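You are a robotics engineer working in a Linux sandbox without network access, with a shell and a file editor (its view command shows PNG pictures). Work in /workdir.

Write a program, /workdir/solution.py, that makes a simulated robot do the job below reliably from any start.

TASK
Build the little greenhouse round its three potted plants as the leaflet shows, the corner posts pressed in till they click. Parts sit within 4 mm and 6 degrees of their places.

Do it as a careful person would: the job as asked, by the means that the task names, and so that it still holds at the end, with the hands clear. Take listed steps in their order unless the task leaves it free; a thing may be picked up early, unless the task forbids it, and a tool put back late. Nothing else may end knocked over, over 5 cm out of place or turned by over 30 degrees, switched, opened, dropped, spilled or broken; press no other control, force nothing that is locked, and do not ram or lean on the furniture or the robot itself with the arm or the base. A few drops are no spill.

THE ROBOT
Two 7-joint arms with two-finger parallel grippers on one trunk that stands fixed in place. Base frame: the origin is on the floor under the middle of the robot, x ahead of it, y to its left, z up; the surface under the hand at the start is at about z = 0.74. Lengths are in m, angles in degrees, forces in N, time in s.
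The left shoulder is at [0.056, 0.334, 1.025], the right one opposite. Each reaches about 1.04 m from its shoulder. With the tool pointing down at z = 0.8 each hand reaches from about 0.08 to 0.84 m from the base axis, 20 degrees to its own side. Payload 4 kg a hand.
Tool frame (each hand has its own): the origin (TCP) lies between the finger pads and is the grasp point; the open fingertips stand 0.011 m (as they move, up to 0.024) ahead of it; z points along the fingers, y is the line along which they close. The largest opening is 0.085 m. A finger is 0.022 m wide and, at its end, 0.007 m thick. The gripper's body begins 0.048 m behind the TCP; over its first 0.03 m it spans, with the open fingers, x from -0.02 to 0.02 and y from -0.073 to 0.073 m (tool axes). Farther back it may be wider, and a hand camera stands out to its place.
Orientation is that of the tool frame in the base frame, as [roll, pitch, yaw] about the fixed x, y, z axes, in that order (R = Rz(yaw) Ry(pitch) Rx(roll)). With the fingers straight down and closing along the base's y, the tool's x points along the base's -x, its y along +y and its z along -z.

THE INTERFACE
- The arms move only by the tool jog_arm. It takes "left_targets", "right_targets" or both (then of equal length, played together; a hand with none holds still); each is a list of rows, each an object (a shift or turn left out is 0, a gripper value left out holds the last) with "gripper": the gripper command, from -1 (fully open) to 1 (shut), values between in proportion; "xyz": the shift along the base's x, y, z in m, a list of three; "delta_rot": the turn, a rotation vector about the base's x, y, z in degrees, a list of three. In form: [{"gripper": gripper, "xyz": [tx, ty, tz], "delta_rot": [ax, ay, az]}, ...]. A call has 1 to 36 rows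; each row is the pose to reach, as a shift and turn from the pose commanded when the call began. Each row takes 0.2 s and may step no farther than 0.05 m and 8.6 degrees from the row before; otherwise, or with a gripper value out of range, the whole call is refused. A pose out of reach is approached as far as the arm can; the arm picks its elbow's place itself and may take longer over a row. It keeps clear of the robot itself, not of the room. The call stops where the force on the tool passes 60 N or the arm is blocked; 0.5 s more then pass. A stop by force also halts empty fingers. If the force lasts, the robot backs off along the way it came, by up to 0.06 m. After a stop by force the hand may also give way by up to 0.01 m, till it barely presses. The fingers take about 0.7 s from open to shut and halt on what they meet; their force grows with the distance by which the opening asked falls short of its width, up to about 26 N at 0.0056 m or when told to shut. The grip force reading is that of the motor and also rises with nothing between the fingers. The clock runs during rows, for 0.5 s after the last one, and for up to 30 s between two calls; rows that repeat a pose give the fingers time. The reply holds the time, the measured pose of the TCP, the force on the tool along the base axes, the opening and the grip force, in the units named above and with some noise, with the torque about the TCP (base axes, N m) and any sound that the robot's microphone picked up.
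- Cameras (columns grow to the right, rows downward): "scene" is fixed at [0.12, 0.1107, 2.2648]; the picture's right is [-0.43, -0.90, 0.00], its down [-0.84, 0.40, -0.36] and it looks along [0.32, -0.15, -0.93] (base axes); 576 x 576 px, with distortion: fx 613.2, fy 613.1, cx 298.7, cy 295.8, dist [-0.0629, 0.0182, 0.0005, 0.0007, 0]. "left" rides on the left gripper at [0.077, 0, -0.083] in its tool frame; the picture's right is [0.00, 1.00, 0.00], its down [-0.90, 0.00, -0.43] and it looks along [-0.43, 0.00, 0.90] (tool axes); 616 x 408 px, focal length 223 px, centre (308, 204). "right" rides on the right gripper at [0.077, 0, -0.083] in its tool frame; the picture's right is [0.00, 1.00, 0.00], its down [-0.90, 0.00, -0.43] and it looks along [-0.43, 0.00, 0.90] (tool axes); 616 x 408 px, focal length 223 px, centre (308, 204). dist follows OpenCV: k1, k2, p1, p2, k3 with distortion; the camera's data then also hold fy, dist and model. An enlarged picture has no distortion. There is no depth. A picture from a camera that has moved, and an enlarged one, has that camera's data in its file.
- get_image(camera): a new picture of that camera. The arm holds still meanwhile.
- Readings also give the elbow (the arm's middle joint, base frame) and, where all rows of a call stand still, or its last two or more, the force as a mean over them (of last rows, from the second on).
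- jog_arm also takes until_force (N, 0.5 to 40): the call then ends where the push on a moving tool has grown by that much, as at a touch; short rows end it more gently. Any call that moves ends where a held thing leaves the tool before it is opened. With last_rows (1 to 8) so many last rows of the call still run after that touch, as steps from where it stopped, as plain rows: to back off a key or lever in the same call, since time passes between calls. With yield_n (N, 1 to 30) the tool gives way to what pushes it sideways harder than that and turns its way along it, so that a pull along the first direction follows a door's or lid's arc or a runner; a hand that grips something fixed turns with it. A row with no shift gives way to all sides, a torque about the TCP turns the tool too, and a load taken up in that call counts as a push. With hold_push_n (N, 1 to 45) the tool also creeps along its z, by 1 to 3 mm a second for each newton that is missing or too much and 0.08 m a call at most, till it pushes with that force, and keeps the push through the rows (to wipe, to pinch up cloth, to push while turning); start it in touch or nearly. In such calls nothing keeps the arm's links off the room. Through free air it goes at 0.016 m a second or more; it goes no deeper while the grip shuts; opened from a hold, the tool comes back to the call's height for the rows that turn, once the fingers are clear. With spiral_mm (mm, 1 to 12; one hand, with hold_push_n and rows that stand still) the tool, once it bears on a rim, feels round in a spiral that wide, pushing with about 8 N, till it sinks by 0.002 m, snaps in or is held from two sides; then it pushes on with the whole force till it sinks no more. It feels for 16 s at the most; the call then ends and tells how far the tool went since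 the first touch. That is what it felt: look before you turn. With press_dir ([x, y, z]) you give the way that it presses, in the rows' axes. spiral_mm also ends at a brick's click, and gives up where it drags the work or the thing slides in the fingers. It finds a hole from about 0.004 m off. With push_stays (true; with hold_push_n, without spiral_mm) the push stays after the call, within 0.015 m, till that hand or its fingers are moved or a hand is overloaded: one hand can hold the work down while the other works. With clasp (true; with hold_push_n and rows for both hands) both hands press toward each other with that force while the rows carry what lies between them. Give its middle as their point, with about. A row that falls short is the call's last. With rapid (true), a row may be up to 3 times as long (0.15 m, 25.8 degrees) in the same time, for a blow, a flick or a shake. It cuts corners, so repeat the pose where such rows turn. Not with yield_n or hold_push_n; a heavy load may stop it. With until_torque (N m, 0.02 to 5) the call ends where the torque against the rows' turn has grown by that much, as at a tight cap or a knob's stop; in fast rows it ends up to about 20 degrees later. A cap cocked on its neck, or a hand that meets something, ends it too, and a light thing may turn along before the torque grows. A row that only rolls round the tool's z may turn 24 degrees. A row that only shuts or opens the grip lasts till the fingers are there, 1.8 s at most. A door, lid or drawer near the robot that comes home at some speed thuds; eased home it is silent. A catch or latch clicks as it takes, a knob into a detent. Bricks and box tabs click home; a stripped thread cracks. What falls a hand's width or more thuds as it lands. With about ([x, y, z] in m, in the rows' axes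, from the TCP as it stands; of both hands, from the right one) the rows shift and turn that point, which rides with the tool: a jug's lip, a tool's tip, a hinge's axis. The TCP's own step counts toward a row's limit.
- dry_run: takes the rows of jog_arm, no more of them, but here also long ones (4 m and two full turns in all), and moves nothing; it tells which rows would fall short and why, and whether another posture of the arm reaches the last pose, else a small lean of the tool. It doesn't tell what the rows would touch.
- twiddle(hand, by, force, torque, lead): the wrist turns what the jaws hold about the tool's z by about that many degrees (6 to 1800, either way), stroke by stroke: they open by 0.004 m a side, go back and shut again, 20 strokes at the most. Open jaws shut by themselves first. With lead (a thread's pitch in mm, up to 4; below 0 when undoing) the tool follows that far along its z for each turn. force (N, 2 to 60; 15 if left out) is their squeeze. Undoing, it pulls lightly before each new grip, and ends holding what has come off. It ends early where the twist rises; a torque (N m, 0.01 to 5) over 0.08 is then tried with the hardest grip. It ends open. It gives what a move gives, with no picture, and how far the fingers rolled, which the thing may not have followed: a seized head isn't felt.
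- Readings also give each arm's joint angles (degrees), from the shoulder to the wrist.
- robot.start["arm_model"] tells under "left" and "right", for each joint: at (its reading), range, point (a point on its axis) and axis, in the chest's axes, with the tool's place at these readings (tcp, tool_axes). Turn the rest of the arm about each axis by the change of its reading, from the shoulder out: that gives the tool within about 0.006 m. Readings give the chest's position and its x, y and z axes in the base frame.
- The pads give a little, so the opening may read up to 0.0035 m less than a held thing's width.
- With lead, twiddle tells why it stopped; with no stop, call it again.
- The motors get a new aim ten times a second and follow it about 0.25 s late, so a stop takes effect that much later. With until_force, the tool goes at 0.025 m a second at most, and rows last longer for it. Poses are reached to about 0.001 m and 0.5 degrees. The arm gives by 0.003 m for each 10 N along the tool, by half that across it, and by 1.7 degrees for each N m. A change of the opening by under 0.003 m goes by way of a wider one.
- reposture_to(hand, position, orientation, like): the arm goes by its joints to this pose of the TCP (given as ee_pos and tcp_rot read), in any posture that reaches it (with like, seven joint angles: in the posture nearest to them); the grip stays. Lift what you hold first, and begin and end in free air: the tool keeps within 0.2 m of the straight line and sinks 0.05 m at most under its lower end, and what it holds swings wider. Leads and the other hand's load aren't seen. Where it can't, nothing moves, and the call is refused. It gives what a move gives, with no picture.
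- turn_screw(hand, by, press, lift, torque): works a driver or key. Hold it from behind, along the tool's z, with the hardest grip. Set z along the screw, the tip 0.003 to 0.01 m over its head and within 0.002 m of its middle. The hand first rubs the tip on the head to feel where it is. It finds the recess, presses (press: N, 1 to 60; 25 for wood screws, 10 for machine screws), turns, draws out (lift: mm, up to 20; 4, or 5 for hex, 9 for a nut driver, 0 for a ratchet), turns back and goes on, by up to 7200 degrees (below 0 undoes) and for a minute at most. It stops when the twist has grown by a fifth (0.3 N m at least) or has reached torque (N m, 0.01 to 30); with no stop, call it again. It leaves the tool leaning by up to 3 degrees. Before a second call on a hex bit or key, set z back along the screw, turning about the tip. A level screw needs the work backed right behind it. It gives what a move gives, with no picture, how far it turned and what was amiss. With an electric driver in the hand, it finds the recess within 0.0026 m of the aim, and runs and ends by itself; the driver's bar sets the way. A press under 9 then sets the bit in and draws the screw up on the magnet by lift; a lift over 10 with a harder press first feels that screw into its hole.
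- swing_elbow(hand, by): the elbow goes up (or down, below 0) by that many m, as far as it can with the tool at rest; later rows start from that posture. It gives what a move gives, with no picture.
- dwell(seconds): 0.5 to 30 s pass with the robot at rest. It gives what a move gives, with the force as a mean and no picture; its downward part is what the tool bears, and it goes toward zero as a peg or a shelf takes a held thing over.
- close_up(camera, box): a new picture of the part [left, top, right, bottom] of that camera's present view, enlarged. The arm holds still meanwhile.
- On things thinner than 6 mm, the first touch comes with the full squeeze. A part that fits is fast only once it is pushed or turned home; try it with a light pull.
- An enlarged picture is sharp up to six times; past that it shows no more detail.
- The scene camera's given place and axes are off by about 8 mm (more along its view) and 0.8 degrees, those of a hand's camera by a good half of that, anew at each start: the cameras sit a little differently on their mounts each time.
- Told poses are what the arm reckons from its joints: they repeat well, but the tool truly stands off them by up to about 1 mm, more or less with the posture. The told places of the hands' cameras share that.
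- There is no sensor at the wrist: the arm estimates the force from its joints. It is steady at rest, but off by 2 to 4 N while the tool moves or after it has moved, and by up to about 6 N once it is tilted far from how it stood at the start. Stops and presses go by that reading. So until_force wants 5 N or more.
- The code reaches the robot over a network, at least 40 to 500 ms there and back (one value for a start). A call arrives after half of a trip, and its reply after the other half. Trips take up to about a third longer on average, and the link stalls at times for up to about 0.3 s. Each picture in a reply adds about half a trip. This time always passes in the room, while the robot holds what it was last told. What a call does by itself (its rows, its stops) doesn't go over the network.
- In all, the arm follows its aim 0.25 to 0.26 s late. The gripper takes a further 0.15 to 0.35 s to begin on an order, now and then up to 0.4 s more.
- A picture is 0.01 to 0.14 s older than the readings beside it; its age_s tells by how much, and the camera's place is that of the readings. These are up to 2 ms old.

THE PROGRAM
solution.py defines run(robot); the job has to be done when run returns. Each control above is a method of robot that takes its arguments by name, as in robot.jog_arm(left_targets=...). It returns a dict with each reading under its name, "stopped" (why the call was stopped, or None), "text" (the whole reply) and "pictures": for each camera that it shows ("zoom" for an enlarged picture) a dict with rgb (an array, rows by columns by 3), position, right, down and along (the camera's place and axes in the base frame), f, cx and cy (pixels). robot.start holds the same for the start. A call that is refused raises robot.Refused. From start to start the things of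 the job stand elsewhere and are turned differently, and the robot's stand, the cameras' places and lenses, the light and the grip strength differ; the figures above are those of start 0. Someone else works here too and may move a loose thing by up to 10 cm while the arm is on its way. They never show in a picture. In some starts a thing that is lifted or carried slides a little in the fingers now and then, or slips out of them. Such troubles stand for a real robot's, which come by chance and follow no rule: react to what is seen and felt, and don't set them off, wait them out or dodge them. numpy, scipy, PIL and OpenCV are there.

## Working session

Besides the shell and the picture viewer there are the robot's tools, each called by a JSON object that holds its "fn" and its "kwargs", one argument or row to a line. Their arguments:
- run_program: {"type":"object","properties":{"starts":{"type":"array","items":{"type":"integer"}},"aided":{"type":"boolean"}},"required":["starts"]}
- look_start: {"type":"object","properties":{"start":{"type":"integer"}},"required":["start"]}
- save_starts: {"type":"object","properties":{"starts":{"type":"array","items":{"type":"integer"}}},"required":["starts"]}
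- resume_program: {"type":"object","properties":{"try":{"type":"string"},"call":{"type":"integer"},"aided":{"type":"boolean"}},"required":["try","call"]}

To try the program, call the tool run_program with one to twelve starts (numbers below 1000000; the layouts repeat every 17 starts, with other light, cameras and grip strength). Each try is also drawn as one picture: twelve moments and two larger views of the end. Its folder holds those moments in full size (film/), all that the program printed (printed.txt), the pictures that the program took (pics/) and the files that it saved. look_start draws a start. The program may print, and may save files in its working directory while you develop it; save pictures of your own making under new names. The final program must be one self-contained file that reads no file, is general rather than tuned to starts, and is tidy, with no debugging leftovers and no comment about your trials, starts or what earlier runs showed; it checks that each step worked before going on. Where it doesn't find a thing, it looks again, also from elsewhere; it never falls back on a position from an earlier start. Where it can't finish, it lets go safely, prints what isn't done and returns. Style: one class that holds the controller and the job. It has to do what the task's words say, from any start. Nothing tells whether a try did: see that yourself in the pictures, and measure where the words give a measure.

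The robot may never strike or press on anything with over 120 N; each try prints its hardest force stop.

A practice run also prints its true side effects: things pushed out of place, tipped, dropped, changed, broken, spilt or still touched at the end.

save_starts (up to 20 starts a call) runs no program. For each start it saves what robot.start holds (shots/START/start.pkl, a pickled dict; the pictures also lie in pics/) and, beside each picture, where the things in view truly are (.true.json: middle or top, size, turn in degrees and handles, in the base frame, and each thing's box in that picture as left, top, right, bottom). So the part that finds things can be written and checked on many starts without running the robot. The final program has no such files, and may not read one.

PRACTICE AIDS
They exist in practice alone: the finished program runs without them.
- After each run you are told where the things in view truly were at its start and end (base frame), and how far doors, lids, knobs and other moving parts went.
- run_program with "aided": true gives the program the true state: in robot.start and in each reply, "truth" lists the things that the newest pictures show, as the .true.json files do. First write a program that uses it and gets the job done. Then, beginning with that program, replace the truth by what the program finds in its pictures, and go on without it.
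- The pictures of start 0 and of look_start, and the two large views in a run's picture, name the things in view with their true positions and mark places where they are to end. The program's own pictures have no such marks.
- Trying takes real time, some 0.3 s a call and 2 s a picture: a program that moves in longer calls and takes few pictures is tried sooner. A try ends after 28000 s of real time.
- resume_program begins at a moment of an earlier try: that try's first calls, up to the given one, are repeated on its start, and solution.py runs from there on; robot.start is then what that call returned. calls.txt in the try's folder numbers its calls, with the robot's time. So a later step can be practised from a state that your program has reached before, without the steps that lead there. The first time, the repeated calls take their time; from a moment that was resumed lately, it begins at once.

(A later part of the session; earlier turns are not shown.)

```bash
cd /workdir && ls && cat build.sh && wc -l src/*.py && diff -r bak/src015 src | head -600
```

```text
bak
build.sh
cal0.py
cal4_cam.pkl
cal4_tcp.pkl
chk.py
cs.py
devlib.py
devtail.py
droptail.py
droptail2.txt
exptail.py
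geo1.py
geo2.py
kin.py
lay.py
mkdrop.sh
mont.py
pic.py
pics
rep.py
rp.py
runs
shots
solution.py
src
start0
t1.py
t10.py
t11.py
t12.py
t13.py
t14.py
t15.py
t16.py
t17.py
t18.py
t19.py
t2.py
t20.py
t21.py
t22.py
t23.py
t24.py
t25.py
t26.py
t27.py
t28.py
t29.py
t3.py
t30.py
t31.py
t32.py
t33.py
t34.py
t35.py
t36.py
t37.py
t38.py
t39.py
t4.py
t40.py
t41.py
t42.py
t43.py
t44.py
t45.py
t46.py
t47.py
t48.py
t49.py
t5.py
t50.py
t6.py
t7.py
t8.py
t9.py
t_body.py
v
vt.py
#!/bin/bash
cd /workdir; if [ "$1" = final ]; then cat src/*.py > solution.py; else cat src/*.py ${1:-devtail.py} > solution.py; fi
python3 -c "import ast;ast.parse(open('solution.py').read())"
  211 src/a_geometry.py
  134 src/b_shapes.py
  298 src/c_vision.py
  105 src/d_arms.py
  747 src/e_job.py
 1495 total
diff -r bak/src015/a_geometry.py src/a_geometry.py
14c14
< from scipy.ndimage import maximum_filter1d
---
> from scipy.ndimage import gaussian_filter, maximum_filter1d
diff -r bak/src015/b_shapes.py src/b_shapes.py
35a36
> #   alike: turns about its middle after which it looks much the same from afar
45c46
<     "frame": Record(rests=[(LEVEL, 7, range(0, 180, 4))],
---
>     "frame": Record(rests=[(LEVEL, 7, range(0, 180, 4))], alike=[],
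47a49
>                    alike=[("z", 45), ("x", 180), ("y", 180)],
49c51
<     "pot": Record(rests=[(LEVEL, 4, [0]), (turn("y", 80.3), 4, range(0, 360, 20))],
---
>     "pot": Record(rests=[(LEVEL, 4, [0]), (turn("y", 80.3), 4, range(0, 360, 20))], alike=[],
51c53
<     "roof pane": Record(rests=[(LEVEL, 4, range(0, 180, 3)), (LEVEL, 14, range(0, 180, 3))],
---
>     "roof pane": Record(rests=[(LEVEL, 4, range(0, 180, 3)), (LEVEL, 14, range(0, 180, 3))], alike=[("x", 180)],
53a56
>                   alike=[("x", roll) for roll in (-98, -49, 49, 98)],
55c58
<     "long pane": Record(rests=[(LEVEL, 9, range(0, 180, 3))],
---
>     "long pane": Record(rests=[(LEVEL, 9, range(0, 180, 3))], alike=[],
57c60
<     "short pane": Record(rests=[(LEVEL, 9, range(0, 180, 5))],
---
>     "short pane": Record(rests=[(LEVEL, 9, range(0, 180, 5))], alike=[("y", 90)],
78a82,88
> 
> 
> def twins(kind):
>     """The turns that leave a part the same."""
>     count = KINDS[kind].turns
>     flips = [LEVEL, shift(z=93 * MM) @ turn("x", 180)] if kind in WALL_PANES else [LEVEL]
>     return [flip @ turn("z", 360 * k / count) for flip in flips for k in range(count)]
diff -r bak/src015/c_vision.py src/c_vision.py
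4a5
> STRAY = 0.24                            # how far round the spot where it fell a part is sought at any tilt
18a20,21
>     if colour == "bright white":    # stands out against the slate too
>         return colour_share(rgb, "white") * ramp(total, 250, 600)
196,197c199,203
< def colour_layer(maps, corner, rows, columns):
<     """The share of the colour on a level grid that begins at the corner; rows go along x."""
---
> def colour_layer(maps, corner, rows, columns, witnesses=1):
>     """The share of the colour on a level grid that begins at the corner; rows go along x.
> 
>     It counts for less where fewer pictures than witnesses show the place.
>     """
203c209,210
<     return cv2.GaussianBlur(total[..., 0] / np.maximum(total[..., 1], 1), (0, 0), 0.7)
---
>     return cv2.GaussianBlur(total[..., 0] / np.maximum(total[..., 1], witnesses), (0, 0), 0.7)
> 
204a212,219
> def scattered(points, count=40):
>     """So many of the points, spread as widely as can be."""
>     chosen = [points[0]]
>     gaps = np.full(len(points), np.inf)
>     while len(chosen) < count:
>         gaps = np.minimum(gaps, np.linalg.norm(points - chosen[-1], axis=1))
>         chosen.append(points[gaps.argmax()])
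>     return np.array(chosen)
206,207c221,223
< def probes(shape, resting):
<     """Points in a model's solids, and points just beside them as seen from above."""
---
> 
> def probes(shape, resting=None):
>     """Points in a model's solids, and points just outside them: beside them, if it is known how it rests."""
209,219c225,230
<     cloud = shape.points[random.integers(len(shape.points), size=4000)] + random.normal(size=(4000, 3)) * 4 * MM
<     depth, up = distance(shape.solid, cloud), resting[2, :3]
<     beside = ~hides(shape.solid, cloud - up, cloud + up)
< 
<     def scattered(points, count=40):
<         chosen = [points[0]]
<         gaps = np.full(len(points), np.inf)
<         while len(chosen) < count:
<             gaps = np.minimum(gaps, np.linalg.norm(points - chosen[-1], axis=1))
<             chosen.append(points[gaps.argmax()])
<         return np.array(chosen)
---
>     if resting is None:
>         cloud = random.uniform(shape.corners.min(axis=0) - 9 * MM, shape.corners.max(axis=0) + 9 * MM, (40000, 3))
>     else:
>         cloud = shape.points[random.integers(len(shape.points), size=4000)] + random.normal(size=(4000, 3)) * 4 * MM
>     depth = distance(shape.solid, cloud)
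>     beside = resting is None or ~hides(shape.solid, cloud - resting[2, :3], cloud + resting[2, :3])
253a265,298
> 
> def tumble(shape, maps, spot, count):
>     """The poses at any tilt, near a spot on the table, where a colour best fills the model and not its rim."""
>     random, cell = np.random.default_rng(0), np.array([CELL, CELL, LAYER])
>     corner, size = spot - (STRAY, STRAY, 0), (np.array([2 * STRAY, 2 * STRAY, 0.2]) / cell).astype(int)
>     sharp = np.dstack([colour_layer(maps, corner + k * LAYER * UP, *size[:2], 3) for k in range(size[2])])
>     sharp[[0, -1]] = sharp[:, [0, -1]] = sharp[..., -1] = 0
>     blurred = gaussian_filter(sharp, (1.5, 1.5, 0.7))
>     odds = np.maximum(sharp - gaussian_filter(sharp, (5, 5, 0)), 1e-3).ravel().astype(float) ** 4
>     inside, outside = probes(shape)
>     middle, variance = inside.mean(axis=0), inside.var(axis=0)
>     levers = np.sqrt(variance.sum() - variance) + 5 * MM
> 
>     def scores(turns, places, field):
>         points = (np.vstack([inside, outside]) - middle) @ turns.as_matrix().transpose(0, 2, 1) + places[:, None]
>         shares = field[tuple(np.clip(np.rint(points / cell).astype(int), 0, size - 1).T)]
>         sunk = np.maximum(-points[:, :len(inside), 2].min(axis=1), 0)
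>         return shares[:len(inside)].mean(axis=0) - shares[len(inside):].mean(axis=0) - 30 * sunk
> 
>     turns = Rotation.random(60000, random)
>     seeds = np.c_[np.unravel_index(random.choice(sharp.size, len(turns), p=odds / odds.sum()), size)] * cell
>     places = seeds - turns.apply(random.choice(inside - middle, len(turns)))
>     keep = np.argsort(-scores(turns, places, blurred))[:500]
>     for step in np.geomspace(10, 1, 40) * MM:    # each of these climbs by itself
>         steps = random.normal(size=(20 * len(keep), 6)) * np.tile(np.linspace(0, step, 20), len(keep))[:, None]
>         parents = keep.repeat(20)
>         turns, places = turns[parents] * Rotation.from_rotvec(steps[:, 3:] / levers), places[parents] + steps[:, :3]
>         merit = scores(turns, places, blurred if step > 3 * MM else sharp)
>         keep = 20 * np.arange(len(keep)) + merit.reshape(-1, 20).argmax(axis=1)
>     chosen = []
>     for k in keep[np.argsort(-merit[keep])]:
>         if all(np.linalg.norm(places[k] - places[other]) > 0.012 for other in chosen):
>             chosen.append(k)
>     return [pose(corner + places[k], turns[k].as_matrix()) @ pose(-middle) for k in chosen[:count]]
diff -r bak/src015/d_arms.py src/d_arms.py
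96,97c96,97
< def strain(arm, tool):
<     """How awkward a pose is for the arm: 0 when easy, above about 10 when out of the question."""
---
> def strain(arm, tool, fold=130):
>     """How awkward a pose is for the arm, whose elbow may fold so far: 0 when easy, over 10 when out of the question."""
100c100
<     excess = np.array([(stretch + 0.035) / 0.008, (joints[3] - 130) / 3.5, (abs(joints[4]) - 90) / 20,
---
>     excess = np.array([(stretch + 0.035) / 0.008, (joints[3] - fold) / 2.3, (abs(joints[4]) - 90) / 20,
diff -r bak/src015/e_job.py src/e_job.py
33a34
>         self.fall = None
129a131
>         fold = max(131 * DEG, joints[3] + 2 * DEG)    # folded further, the arm swings its elbow out
132c134,135
<             safe &= miss < 2 * MM and points[3, 1] > self.wall + 0.1 and points[3, 2] > 1.08 and abs(joints).max() < 170 * DEG
---
>             safe &= miss < 2 * MM and abs(joints).max() < 170 * DEG and joints[3] < fold
>             safe &= points[3, 1] > self.wall + 0.1 and points[3, 2] > 1.08
171a175,178
>                 if not self.rehearse(hand, rows + later).safe:
>                     self.make_room(hand, rows)
>                     self.reposture(hand, shift(z=0.06) @ over)
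>                     rows = path(state.goal, target, 0.04)
173a181,189
>     def paced(self, hand, rows):
>         """These rows with more between them where a joint would have to hurry: the elbow would swing out."""
>         state, joints, slower = self.hands[hand], self.joints(hand), []
>         for last, row in zip([state.goal, *rows], rows):
>             before, joints = joints, follow(state.arm, joints, row)[0]
>             count = 1 + int(np.abs(joints - before).max() / (10 * DEG))
>             slower += [nudge(last, offset(last, row) * k / count) for k in range(1, count)] + [row]
>         return slower
> 
177c193
<         if self.jog(hand, rows, gap):
---
>         if self.jog(hand, self.paced(hand, rows), gap):
230c246
<         options = []
---
>         state, options = self.hands[hand], []
233,235c249,250
<             tool = pose(point - carry(tool @ self.hands[hand].mount, (0, 0, away))) @ tool
<             options.append((3 * strain(self.hands[hand].arm, tool) + ((turned - yaw) / 20) ** 2
<                             + ((leaned - lean) / 8) ** 2, tool))
---
>             tool = pose(point - carry(tool @ state.mount, (0, 0, away))) @ tool
>             options.append((3 * strain(state.arm, tool, 120) + ((turned - yaw) / 20) ** 2 + ((leaned - lean) / 8) ** 2, tool))
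237a253,260
>     def look_round(self, spot, points, margin, away, lenience):
>         """Pictures of these points from three sides of a spot."""
>         hand, views = "left" if spot[1] > self.base.pose[1, 3] - 0.1 else "right", []
>         for yaw, lean in ((0, 50), (-70, 50), (-70, 0)):
>             self.view_from(hand, spot, yaw * SIDE[hand], lean, away)
>             views.append(self.look(hand, points, margin, lenience))
>         return views
> 
323c346
<     def candidates(self, kind, views, count, hints=()):
---
>     def candidates(self, kind, views, count, hints, fallen):
326c349,351
<         maps = colour_maps(views, shape.colour[0])
---
>         colours = [shape.colour[0]] + ["bright white"] * (fallen and shape.colour[0] == "white")
>         maps = [colour_maps(views, colour) for colour in colours]
>         strays = tumble(shape, maps[-1], self.fall.spot, 6) if fallen else []
329c354
<         for guess in [*propose(shape, rests, maps, count + 4), *hints]:
---
>         for guess in [*propose(shape, rests, maps[0], count + 4), *hints, *strays]:
333,334c358,360
<             inside, outside = (colour_at(maps, carry(fit.pose, points)) for points in probes(shape, guess))
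<             if self.base and fit.pose[0, 3] > self.base.pose[0, 3] + 0.18:    # likely a drawing on the leaflet
---
>             inside, outside = (carry(fit.pose, points) for points in probes(shape, guess))
>             contrast = max(colour_at(one, inside) - colour_at(one, outside) for one in maps)
>             if self.base and not -0.24 < (fit.pose - self.base.pose)[0, 3] < 0.18:    # the table's edge, or the leaflet
336,337c362,363
<             if inside - outside > 0.12:
<                 fits.append((fit.quality ** 3 * (inside - outside), fit))
---
>             if contrast > 0.12:
>                 fits.append((fit.quality ** 3 * contrast, fit))
340c366
<     def seek(self, kind, views, count, least, hints=()):
---
>     def seek(self, kind, views, count, least, hints=(), fallen=False):
343c369,370
<         for fit in self.candidates(kind, views, count, hints):
---
>         sockets = [part for part in self.parts if fallen and part.placed and part.kind in ("base", "frame")]
>         for fit in self.candidates(kind, views, count, hints, fallen):
346c373
<                           for body, place in self.bodies())
---
>                           for body, place in self.bodies(*sockets))
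350c377
<                 self.parts.append(Record(kind=kind, pose=fit.pose, placed=False, plant=None))
---
>                 self.parts.append(Record(kind=kind, pose=fit.pose, placed=False, plant=None, examined=False))
370a398,400
>         fallen = self.fall and any(seat.kind == self.fall.kind and not seat.part for seat in self.seats) and self.fall.kind
>         if fallen:
>             views += self.look_round(self.fall.spot, self.fall.spot[None], 0.17, 0.38, 0)
374c404
<         for least, kind in product((0.62, 0.45, 0.3), KINDS):
---
>         for (rank, least), kind in product(enumerate((0.62, 0.45, 0.3)), KINDS):
375a406,408
>             hints = [part.pose for part in last_seen if part.kind == kind and not part.placed]
>             if kind == fallen:    # it may have dropped into its seat, askew
>                 hints += [self.fall.site @ turn("x", i) @ turn("y", j) for i, j in product((0, -12, 12), repeat=2)]
377c410
<                 self.seek(kind, views, missing, least, [p.pose for p in last_seen if p.kind == kind and not p.placed])
---
>                 self.seek(kind, views, missing, least + 0.1 * (kind == fallen), hints, kind == fallen and rank > 0)
423,425c456,457
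<         count, arm, best = KINDS[part.kind].turns, self.hands[hand].arm, (limit, None)
<         options = []
<         for twin in (turn("z", 360 * k / count) for k in range(count)):
---
>         arm, best, options = self.hands[hand].arm, (limit, None), []
>         for twin in twins(part.kind):
467,474c499,503
<     def plan(self, seat):
<         """The next transfer toward filling a seat: straight there, or first to where the part is handier."""
<         loose = self.loose(seat)
<         if not loose:
<             raise Setback("it was not found")
<         best, limit, site = None, HOPELESS, self.seat_pose(seat)
<         for part in loose:
<             direct = self.transfer(part, part.pose, site, limit)
---
>     def route(self, parts, site):
>         """The next transfer that brings one of these parts toward a site: straight there, or to where it is handier."""
>         best, limit = None, 2 * HOPELESS
>         for part in parts:
>             direct = self.transfer(part, part.pose, site, min(limit, HOPELESS))
477,481c506,510
<         for part in [] if seat.kind in WALL_PANES else loose:    # these don't stand by themselves
<             for stage in self.stages(part) if limit > DETOUR_COST else []:
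<                 second = self.transfer(part, stage, site, min(limit - DETOUR_COST, DETOUR_COST - 1))
<                 first = second and self.transfer(part, part.pose, stage, limit - DETOUR_COST - second.cost)
<                 if first:
---
>         for part in parts:
>             for stage in self.stages(part) if limit > DETOUR_COST and part.kind not in WALL_PANES else []:
>                 first = self.transfer(part, part.pose, stage, min(limit - DETOUR_COST, HOPELESS))
>                 second = first and self.transfer(part, stage, site, min(limit - DETOUR_COST - first.cost, HOPELESS - 5))
>                 if second:
482a512,521
>         return best
> 
>     def plan(self, seat):
>         """The next transfer toward filling a seat. A part that has fallen onto the base goes first."""
>         loose, site = self.loose(seat), self.seat_pose(seat)
>         if not loose:
>             raise Setback("it was not found")
>         on_base = [part for part in loose for there in [inverse(self.base.pose) @ part.pose]
>                    if (np.abs(carry(there, self.shapes[part.kind].corners)[:, :2]) < (0.125, 0.08)).all(axis=1).any()]
>         best = self.route(on_base, site) or self.route(loose, site)
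498,507c537,546
<         """Settles from close by on which of its sides a part lies."""
<         hand = "left" if part.pose[1, 3] > self.base.pose[1, 3] - 0.1 else "right"
<         middle, views = pose(self.shapes[part.kind].corners.mean(axis=0)), []
<         spot = (part.pose @ middle)[:3, 3]
<         for yaw, lean in ((-60 * SIDE[hand], 45), (0, 10)):
<             self.view_from(hand, spot, yaw, lean, 0.22)
<             views.append(self.look_at(hand, part, 0.03))
<         guesses = [pose(spot) @ turn("z", heading(part.pose) + yaw) @ turned @ inverse(middle)
<                    for turned, _, _ in KINDS[part.kind].rests for yaw in (0, 180)]
<         fit = max((self.fit(part, guess, views, spread(4, 4, 4, 2, 2, 2)) for guess in guesses), key=lambda fit: fit.agreement)
---
>         """Settles from close by which way round a part lies, and forgets it if it is not there."""
>         corners = self.shapes[part.kind].corners
>         middle = pose((corners.min(axis=0) + corners.max(axis=0)) / 2)
>         spot = pose((part.pose @ middle)[:3, 3])
>         away = 0.12 + 1.3 * (self.skyline(spot, spot) - self.table)
>         views = self.look_round(spot[:3, 3], carry(part.pose, corners), 0.03, away, 0.45)
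>         guesses = [part.pose @ middle @ turn(*other) @ inverse(middle) for other in [("x", 0), *KINDS[part.kind].alike]]
>         sigma = spread(4, 4, 4, 3, 3, 15 if part.kind == "post" else 3)
>         fit = max((self.fit(part, guess, views, sigma) for guess in guesses), key=lambda fit: fit.agreement)
>         part.pose, part.examined = fit.pose, True
509,510c548
<             raise Setback("it is not where it was expected")
<         part.pose = fit.pose
---
>             self.parts = [other for other in self.parts if other is not part]
536c574
<         state.load, state.origin = part, part.pose
---
>         state.load, state.origin, self.sounds = part, part.pose, ""
580c618
<         self.sounds, entry = "", KINDS[kind].entry
---
>         entry = KINDS[kind].entry
643,644c681,684
<         for part in self.loose(seat) if seat.kind == "cap" else []:    # from afar its sides look alike
<             self.examine(part)
---
>         for part in self.loose(seat):
>             doubtful = part.kind == "cap" or (self.fall and tilt(part.pose) > 20)    # from afar their sides look alike
>             if doubtful and not part.examined:
>                 self.examine(part)
656c696,699
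<         part.pose, part.placed, seat.part, self.attempts = plan.end, True, part, []
---
>         self.settle(seat, part, plan.end)
> 
>     def settle(self, seat, part, place):
>         part.pose, part.placed, seat.part, self.attempts = place, True, part, []
662c705
<     def recover(self):
---
>     def recover(self, seat):
668a712
>                 part, spot = state.load, np.r_[state.goal[:2, 3], self.table]
669a714,718
>                 site = self.seat_pose(seat)
>                 if part.kind == "post" and "snap" in self.sounds and np.linalg.norm((part.pose - site)[:2, 3]) < 0.03:
>                     self.settle(seat, part, site)    # it fell into its socket and clicked
>                 else:
>                     self.fall = Record(kind=part.kind, spot=spot, site=site)
687c736
<                     self.recover()
---
>                     self.recover(seat)
```

```bash
cd /workdir && cat src/e_job.py | sed -n 1,400p
```

```text
# ---------------------------------------------------------------- the job

OTHER = {"left": "right", "right": "left"}
SIDE = {"left": 1, "right": -1}
NEAREST_WALL = -0.48               # the y of the wall on the right is taken to be this till it is seen
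STATIONS = [("left", 0.44, 0.15, 28), ("left", 0.44, 0.44, 28), ("left", 0.62, 0.32, 15),    # the camera's x and y, the lean
            ("right", 0.62, -0.42, 15), ("right", 0.62, -0.06, 15), ("right", 0.47, -0.28, 20)]
DETOURS = [(0, 0), (0.04, 0.07), (0.02, -0.05)]    # shifts of the stations, to look from elsewhere
WOOD, SLATE = np.array([135.0, 116.0, 83.0]), np.array([121.0, 124.0, 129.0])
HOVER = shift(z=-0.1)              # from a grip to where the hand begins its approach
ASIDE = 0.03                       # how far beside that it first looks at the part
SLIDE = 0.02                       # how far a part may slide down in the fingers unnoticed
HOPELESS = 40                      # the cost from which a way of doing something is not tried
DETOUR_COST = 12                   # the cost of laying a part down on its way
PATIENCE = 6                       # how many setbacks one seat may have


class Setback(Exception):
    """A step did not work out; the message says how."""


class Greenhouse:
    def __init__(self, robot):
        self.robot = robot
        self.reading = robot.start
        self.shapes = make_shapes()
        self.table = 0.74
        self.seats = leaflet()
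        self.parts = []
        self.base = None
        self.surveys = 0
        self.sounds = ""
        self.attempts = []
        self.fall = None
        self.hands = {}
        for name in ("left", "right"):
            picture, tool = robot.start["pictures"][name], self.tool(name)
            axes = Rotation.from_matrix(np.c_[picture["right"], picture["down"], picture["along"]]).as_matrix()
            height, width = picture["rgb"].shape[:2]
            self.hands[name] = Record(arm=make_arm(robot.start, name), goal=tool, gap=0.085, load=None, watching=False,
                                      mount=inverse(tool) @ pose(picture["position"], axes), gain=np.ones(3),
                                      focal=picture["f"], centre=np.array([picture["cx"], picture["cy"]]),
                                      size=np.array([width, height]))
        self.set_wall(NEAREST_WALL)

    def set_wall(self, wall):
        """Tells the arms where the wall is, where they park, and where the other one then is."""
        self.wall = wall
        for hand, spot in (("left", (0.33, 0.6, 1.08)), ("right", (0.42, wall + 0.2, 1.08))):
            state = self.hands[hand]
            state.arm.wall, state.parked = wall, upright_tool(spot)
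            self.hands[OTHER[hand]].arm.other = links(*elbow_up(state.arm, state.parked)[1:], state.parked)

    # ------------------------------------------------------------ moving

    def tool(self, hand):
        angles = self.reading[hand + "_tcp_rot"]
        return pose(self.reading[hand + "_ee_pos"], Rotation.from_euler("xyz", angles, degrees=True).as_matrix())

    def joints(self, hand):
        return np.radians(self.reading[hand + "_joint angles"])

    def gap(self, hand):
        return self.reading[hand + "_finger_gap"]

    def jog(self, hand, rows, gap=None, **options):
        """Plays poses as rows, with the fingers going to the gap. Says whether the call was stopped."""
        state = self.hands[hand]
        state.gap = state.gap if gap is None else gap
        while rows:
            far = [np.linalg.norm(offset(state.goal, row)[3:]) > 160 * DEG for row in rows[:36]]
            count = far.index(True) if True in far else len(far)
            targets = [{"xyz": (row - state.goal)[:3, 3].tolist(), "gripper": float(1 - 2 * state.gap / 0.085),
                        "delta_rot": (rotvec(row[:3, :3] @ state.goal[:3, :3].T) / DEG).tolist()} for row in rows[:count]]
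            self.reading = self.robot.jog_arm(**{hand + "_targets": targets}, **options)
            self.sounds += "".join(line for line in self.reading["text"].splitlines() if line.startswith("heard"))
            state.goal, rows = rows[count - 1], rows[count:]
            if self.reading["stopped"] or "out of reach" in self.reading["text"]:
                state.goal = self.tool(hand)
                return True
        return False

    def move(self, hand, *targets, gap=None, stride=0.045, **options):
        """Goes through poses in straight lines, pausing at each corner."""
        rows, start = [], self.hands[hand].goal
        for target in targets:
            rows += rows[-1:] + path(start, target, stride)
            start = target
        return self.jog(hand, rows, gap, **options)

    def feel(self, hand, target, stride):
        """Goes toward a pose till the tool meets something, and says whether it did.

        The force is only an estimate, so a stop counts when it comes again at the same place.
        """
        for _ in range(4):
            before = self.tool(hand)
            if not self.move(hand, target, stride=stride, until_force=8):
                return False
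            if close(before, self.tool(hand), 2.5 * MM, 2):
                break
        return True

    def hand_points(self, hand):
        """Points on the gripper and its load, in the tool frame."""
        state = self.hands[hand]
        points = gripper_model(round(max(self.gap(hand), state.gap), 3)).skin
        if state.load:
            points = np.vstack([points, carry(state.hold, self.shapes[state.load.kind].corners)])
        return points

    def skyline(self, start, end, without=None):
        """The height of the tallest thing near the way between two places."""
        way = np.linspace(start[:2, 3], end[:2, 3], 12)
        tops = [self.table + (0.08 if len(self.parts) > len(self.seats) else 0.14)]
        for part in self.parts:
            corners = carry(part.pose, self.shapes[part.kind].corners)
            if part is not without and np.linalg.norm(corners[:, None, :2] - way, axis=2).min() < 0.14:
                tops.append(corners[:, 2].max())
        return max(tops)

    def rehearse(self, hand, rows):
        """How the arm would follow these rows.

        Tells whether its elbow stays up and off the wall, whether it also ends at ease, and how near
        it comes to the other arm.
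        """
        other = OTHER[hand]
        tool, points, _ = forward(self.hands[other].arm, self.joints(other))
        there, joints, safe, room = links(points[3], points[5], tool), self.joints(hand), True, np.inf
        fold = max(131 * DEG, joints[3] + 2 * DEG)    # folded further, the arm swings its elbow out
        for row in rows:
            joints, points, miss = follow(self.hands[hand].arm, joints, row)
            safe &= miss < 2 * MM and abs(joints).max() < 170 * DEG and joints[3] < fold
            safe &= points[3, 1] > self.wall + 0.1 and points[3, 2] > 1.08
            room = min(room, apart(links(points[3], points[5], row), there))
        shoulder, *_, bend, roll = joints / DEG
        easy = safe and swivel(points) < 40 and abs(shoulder) < 105 and 12 < bend < 112 and abs(roll) < 160
        return Record(safe=safe, easy=easy, room=room)

    def make_room(self, hand, rows):
        """Parks the other arm if these rows would come near it."""
        other = self.hands[OTHER[hand]]
        if self.rehearse(hand, rows).room < (0.18 if other.watching else 0.25) and not other.load:
            if not close(other.goal, other.parked, 0.01, 5):
                self.travel(OTHER[hand], other.parked)

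    def travel(self, hand, target, gap=None, then=None):
        """Goes to a pose through free air, over everything on the way, with the other arm well clear.

        The arm arrives in a posture from which it can go on to the pose then.
        """
        state = self.hands[hand]
        start, points, state.watching = state.goal, self.hand_points(hand), False
        roll = state.arm.way * self.joints(hand)[6] / DEG
        hang = max(-(points @ row[2, :3]).min() for row in [start] + path(start, target, 1.0, roll))
        hang += SLIDE if state.load else 0
        height = self.skyline(start, target, state.load) + 0.02 + hang
        up, over = (shift(z=max(0, height - place[2, 3])) @ place for place in (start, target))
        rising = path(start, up, 0.04) if up[2, 3] > start[2, 3] + MM else []
        sinking = [over] + path(over, target, 0.04) if over[2, 3] > target[2, 3] + MM else []
        rows = rising + rising[-1:] + path(up, over, 0.048, roll) + sinking
        later = [] if then is None else path(target, then, 0.04)
        if not self.rehearse(hand, rows + later).easy:
            sideways = SIDE[hand] * np.clip(SIDE[hand] * (start + target)[1, 3] / 2, 0.12, 0.33)
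            between = upright_tool((0.5, max(sideways, self.wall + 0.22), 0), swing_and_yaw(target)[1], 5)
            between[2, 3] = max(self.skyline(between, target, state.load) + 0.02 + hang, height) + 0.07
            there = rising + rising[-1:] + path(up, between, 0.048, roll)
            onward = path(between, over, 0.048) + sinking
            rows = there + onward
            if not self.rehearse(hand, rows + later).easy:
                self.go(hand, there if self.rehearse(hand, there).safe else rising, target)
                self.reposture(hand, between)
                rows = onward
                if not self.rehearse(hand, rows + later).safe:
                    self.make_room(hand, rows)
                    self.reposture(hand, shift(z=0.06) @ over)
                    rows = path(state.goal, target, 0.04)
        self.go(hand, rows, target, gap, later)

    def paced(self, hand, rows):
        """These rows with more between them where a joint would have to hurry: the elbow would swing out."""
        state, joints, slower = self.hands[hand], self.joints(hand), []
        for last, row in zip([state.goal, *rows], rows):
            before, joints = joints, follow(state.arm, joints, row)[0]
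            count = 1 + int(np.abs(joints - before).max() / (10 * DEG))
            slower += [nudge(last, offset(last, row) * k / count) for k in range(1, count)] + [row]
        return slower

    def go(self, hand, rows, target, gap=None, later=()):
        if target is not self.hands[hand].parked and rows:
            self.make_room(hand, [*rows, *later])
        if self.jog(hand, self.paced(hand, rows), gap):
            raise Setback("it slipped out of the fingers" if self.hands[hand].load and not self.holding(hand)
                          else f"the {hand} arm was stopped on its way")

    def reposture(self, hand, target):
        """Goes to a pose by the joints, so that the elbow comes straight up."""
        state = self.hands[hand]
        with suppress(self.robot.Refused):
            self.reading = self.robot.reposture_to(
                hand=hand, position=target[:3, 3].tolist(), like=elbow_up(state.arm, target)[0].tolist(),
                orientation=Rotation.from_matrix(target[:3, :3]).as_euler("xyz", degrees=True).tolist())
        state.goal = self.tool(hand)
        if not close(state.goal, target, 0.005, 2):
            raise Setback(f"the {hand} arm could not change its posture")

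    # ------------------------------------------------------------ looking

    def look(self, hand, points, margin=0.015, lenience=0.45):
        """An enlarged picture from a hand's camera that shows these points.

        lenience is how much an edge counts in it that has not the part's colour, as in shade or glare.
        """
        state = self.hands[hand]
        self.jog(hand, [state.goal])    # lets the arm settle
        tool = state.goal = self.tool(hand)
        view = Record(hand=hand, tool=tool, camera=tool @ state.mount, focal=state.focal, centre=state.centre, lenience=lenience,
                      gap=self.gap(hand), gripper=(bulk(gripper_solids(self.gap(hand))[:7]), tool))
        rim = np.concatenate([points + margin * way for way in np.vstack([np.eye(3), -np.eye(3)])])
        pixels = np.clip(project(view, rim), 0, state.size)
        low, high = pixels.min(axis=0), pixels.max(axis=0)
        half = state.size / 2 * np.clip(((high - low) / state.size).max(), 1 / 6, 1)
        middle = np.clip((low + high) / 2, half, state.size - half)
        box = np.rint(np.r_[middle - half, middle + half]).astype(int).tolist()
        picture = self.robot.close_up(camera=hand, box=box)["pictures"]["zoom"]
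        view.focal, view.centre, view.rgb = picture["f"], np.array([picture["cx"], picture["cy"]]), picture["rgb"]
        return self.develop(view)

    def develop(self, view):
        """Brings a picture up to date with its camera's calibration and white balance."""
        state = self.hands[view.hand]
        view.camera = view.tool @ state.mount
        view.image = cv2.GaussianBlur((view.rgb * state.gain).astype(np.float32), (0, 0), 0.7)
        view.clear = np.ones(view.rgb.shape[:2], np.uint8)
        for corners in gripper_solids(view.gap)[:7]:
            outline = project(view, carry(view.tool, np.array(corners) * MM))
            cv2.fillConvexPoly(view.clear, cv2.convexHull(outline.astype(np.int32)), 0)
        return view

    def look_at(self, hand, part, margin=0.015):
        return self.look(hand, carry(part.pose, self.shapes[part.kind].corners), margin)

    def view_from(self, hand, point, yaw, lean, away):
        """Brings the camera to face a point, with the hand turned about so, as far as the arm allows."""
        state, options = self.hands[hand], []
        for turned, leaned in product(range(-120, 121, 15), range(0, 51, 5)):
            tool = upright_tool((0, 0, 0), turned, leaned)
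            tool = pose(point - carry(tool @ state.mount, (0, 0, away))) @ tool
            options.append((3 * strain(state.arm, tool, 120) + ((turned - yaw) / 20) ** 2 + ((leaned - lean) / 8) ** 2, tool))
        self.travel(hand, min(options, key=lambda option: option[0])[1], gap=0.085)

    def look_round(self, spot, points, margin, away, lenience):
        """Pictures of these points from three sides of a spot."""
        hand, views = "left" if spot[1] > self.base.pose[1, 3] - 0.1 else "right", []
        for yaw, lean in ((0, 50), (-70, 50), (-70, 0)):
            self.view_from(hand, spot, yaw * SIDE[hand], lean, away)
            views.append(self.look(hand, points, margin, lenience))
        return views

    def watch(self, hand):
        """Brings a free hand to where its camera sees the greenhouse from the side."""
        if not self.hands[hand].watching:
            spot = (0.42, self.base.pose[1, 3] + 0.31 * SIDE[hand], self.table + 0.29)
            self.travel(hand, upright_tool(spot, 110 * SIDE[hand], -35), gap=0.085)
            self.hands[hand].watching = True

    def find_wall(self):
        """Finds where the wooden table ends at the wall."""
        self.travel("right", upright_tool((0.55, NEAREST_WALL + 0.22, self.table + 0.32), 0, 25), gap=0.085)
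        ys = np.arange(-0.72, -0.38, 0.005)
        points = np.array(block(np.linspace(0.6, 0.85, 20), ys, [self.table]))
        view = self.look("right", points)
        colours = sample(view.image, project(view, points).reshape(-1, len(ys), 2))
        warmth = np.percentile((colours[..., 0] - colours[..., 2]) / (colours.sum(axis=-1) + 12), 75, axis=0)
        self.set_wall(ys[np.argmax(warmth > (warmth.min() + warmth.max()) / 2)])

    def overviews(self):
        """Pictures of the whole table, each time from other places than the last."""
        dx, dy = DETOURS[self.surveys % len(DETOURS)]
        self.surveys += 1
        views = []
        for hand, x, y, lean in STATIONS:
            y, tool = max(y + dy, self.wall + 0.19), upright_tool((0, 0, 0), 0, lean)
            self.travel(hand, pose((x + dx, y, self.table + 0.42) - (tool @ self.hands[hand].mount)[:3, 3]) @ tool, gap=0.085)
            for near, far, top in ((0.31, 0.62, 0), (0.57, 0.81, 0.11)):
                views.append(self.look(hand, np.array([(near, y, self.table), (far, y, self.table + top)]), 0, 0))
        return views

    def balance(self, views, points, reference):
        """Sets each camera's white balance so that the median colour at these points becomes the reference."""
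        for hand, state in self.hands.items():
            colours = [sample(view.rgb, pixels[None])[0][in_picture(view, pixels)]
                       for view in views if view.hand == hand for pixels in [project(view, points)]]
            state.gain = reference / np.maximum(np.median(np.vstack(colours), axis=0), 1)
        for view in views:
            self.develop(view)

    def calibrate(self):
        """Solves for both cameras' mounts and the base's pose from pictures of the base."""
        views, names, shape = [], list(self.hands), self.shapes["base"]
        for hand, inward in (("right", 1), ("left", -1)):
            for yaw, lean in ((90 * inward, 45), (45 * inward, 5), (0, 25), (-60 * inward, 30)):
                self.view_from(hand, self.base.pose[:3, 3], yaw, lean, 0.25)
                views.append(self.look_at(hand, self.base, 0.025))
        self.balance(views, carry(self.base.pose, np.array(block(range(-80, 81, 10), (-45, 45), [0])) * MM), SLATE)
        sightings = []
        for view in views:
            fit = fit_pose(shape, self.base.pose, [view], spread(7, 7, 10, 0.6, 0.6, 1.5))
            if fit.quality > 0.5:
                found = fit.matches[0]
                good = (found.weight > 0.1) & (np.abs(found.offset) < 1.2)
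                sightings.append((view, found.points[good], project(view, carry(fit.pose, found.points[good]))))
        if any(sum(view.hand == name for view, _, _ in sightings) < 3 for name in names):
            raise Setback("the cameras could not be calibrated on the base")
        sigma = np.r_[np.tile(spread(8, 8, 12, 1, 1, 1), 2), spread(20, 20, 10, 0.05, 0.05, 5)]

        def misses(steps):
            steps = steps.reshape(3, 6)
            parts = [steps.ravel() / sigma]
            for view, points, pixels in sightings:
                camera = view.tool @ nudge(self.hands[view.hand].mount, steps[names.index(view.hand)])
                trial = Record(camera=camera, focal=view.focal, centre=view.centre)
                parts.append((project(trial, carry(nudge(self.base.pose, steps[2]), points)) - pixels).ravel()
                             * 3 / np.sqrt(len(points)))
            return np.concatenate(parts)
        steps = least_squares(misses, np.zeros(18), x_scale=sigma).x.reshape(3, 6)
        for name, step in zip(names, steps):
            self.hands[name].mount = nudge(self.hands[name].mount, step)
        self.base.pose = nudge(self.base.pose, steps[2])
        self.table = self.base.pose[2, 3] - 0.022

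    # ------------------------------------------------------------ finding

    def bodies(self, *without):
        return [(self.shapes[part.kind].body, part.pose) for part in self.parts
                if not any(part is other for other in without)]

    def fit(self, part, guess, views, sigma):
        """Fits a part's model near a guess; a pot's turn about its own axis cannot be seen and is kept."""
        sigma = sigma * (1, 1, 1, 1, 1, 0.01 if part.kind == "pot" else 1)
        shape = self.shapes[part.kind]
        showing = [view for view in views if in_picture(view, project(view, carry(guess, shape.corners))).mean() > 0.2]
        return fit_pose(shape, guess, showing or views, sigma, self.bodies(part))

    def candidates(self, kind, views, count, hints, fallen):
        """Fits of a kind's model wherever its colour suggests one, and at the hints; the best first."""
        shape, fits = self.shapes[kind], []
        colours = [shape.colour[0]] + ["bright white"] * (fallen and shape.colour[0] == "white")
        maps = [colour_maps(views, colour) for colour in colours]
        strays = tumble(shape, maps[-1], self.fall.spot, 6) if fallen else []
        rests = [(shift(z=self.table + height * MM - carry(turned, shape.corners)[:, 2].min()) @ turned, yaws)
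                 for turned, height, yaws in KINDS[kind].rests]
        for guess in [*propose(shape, rests, maps[0], count + 4), *hints, *strays]:
            sigma = own_axes(guess, spread(4, 4, 4, 2, 2, 10 if kind in ("pot", "post") else 3))
            sigma[0] = max(sigma[0], np.ptp(shape.corners[:, 0]) / 25)
            fit = self.fit(Record(kind=kind), guess, views, sigma)
            inside, outside = (carry(fit.pose, points) for points in probes(shape, guess))
            contrast = max(colour_at(one, inside) - colour_at(one, outside) for one in maps)
            if self.base and not -0.24 < (fit.pose - self.base.pose)[0, 3] < 0.18:    # the table's edge, or the leaflet
                fit.quality *= 0.5
            if contrast > 0.12:
                fits.append((fit.quality ** 3 * contrast, fit))
        return [fit for _, fit in sorted(fits, key=lambda entry: -entry[0])]

    def seek(self, kind, views, count, least, hints=(), fallen=False):
        """Finds up to so many further parts of a kind that fit at least so well."""
        shape = self.shapes[kind]
        sockets = [part for part in self.parts if fallen and part.placed and part.kind in ("base", "frame")]
        for fit in self.candidates(kind, views, count, hints, fallen):
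            points = carry(fit.pose, shape.points)
            overlap = any((distance(body, carry(inverse(place), points)) < -0.5 * MM).mean() > 0.05
                          for body, place in self.bodies(*sockets))
            twin = any(np.linalg.norm((points - carry(part.pose, shape.points)).mean(axis=0)) < 0.03
                       for part in self.parts if part.kind == kind)
            if count and fit.quality > least and not overlap and not twin:
                self.parts.append(Record(kind=kind, pose=fit.pose, placed=False, plant=None, examined=False))
                count -= 1

    def find_base(self):
        """Finds the base and calibrates the cameras on it. Gives the pictures of the table."""
        self.parts, self.base = [], None
        self.find_wall()
        views = self.overviews()
        self.balance(views, np.array(block(np.linspace(0.45, 0.8, 20), np.linspace(-0.5, 0.5, 50), [self.table])), WOOD)
        self.seek("base", views, 1, 0.3)
        if not self.parts:
            raise Setback("the base was not found")
        self.base = self.parts[0]
        self.base.pose = pose(self.base.pose[:3, 3]) @ turn("z", heading(self.base.pose) % 180 - 180)
        self.calibrate()
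        self.base.placed = True
        return views

    def survey(self):
        """Finds all parts that are still loose."""
        views = self.overviews() if self.base and self.base.placed else self.find_base()
        fallen = self.fall and any(seat.kind == self.fall.kind and not seat.part for seat in self.seats) and self.fall.kind
        if fallen:
            views += self.look_round(self.fall.spot, self.fall.spot[None], 0.17, 0.38, 0)
```

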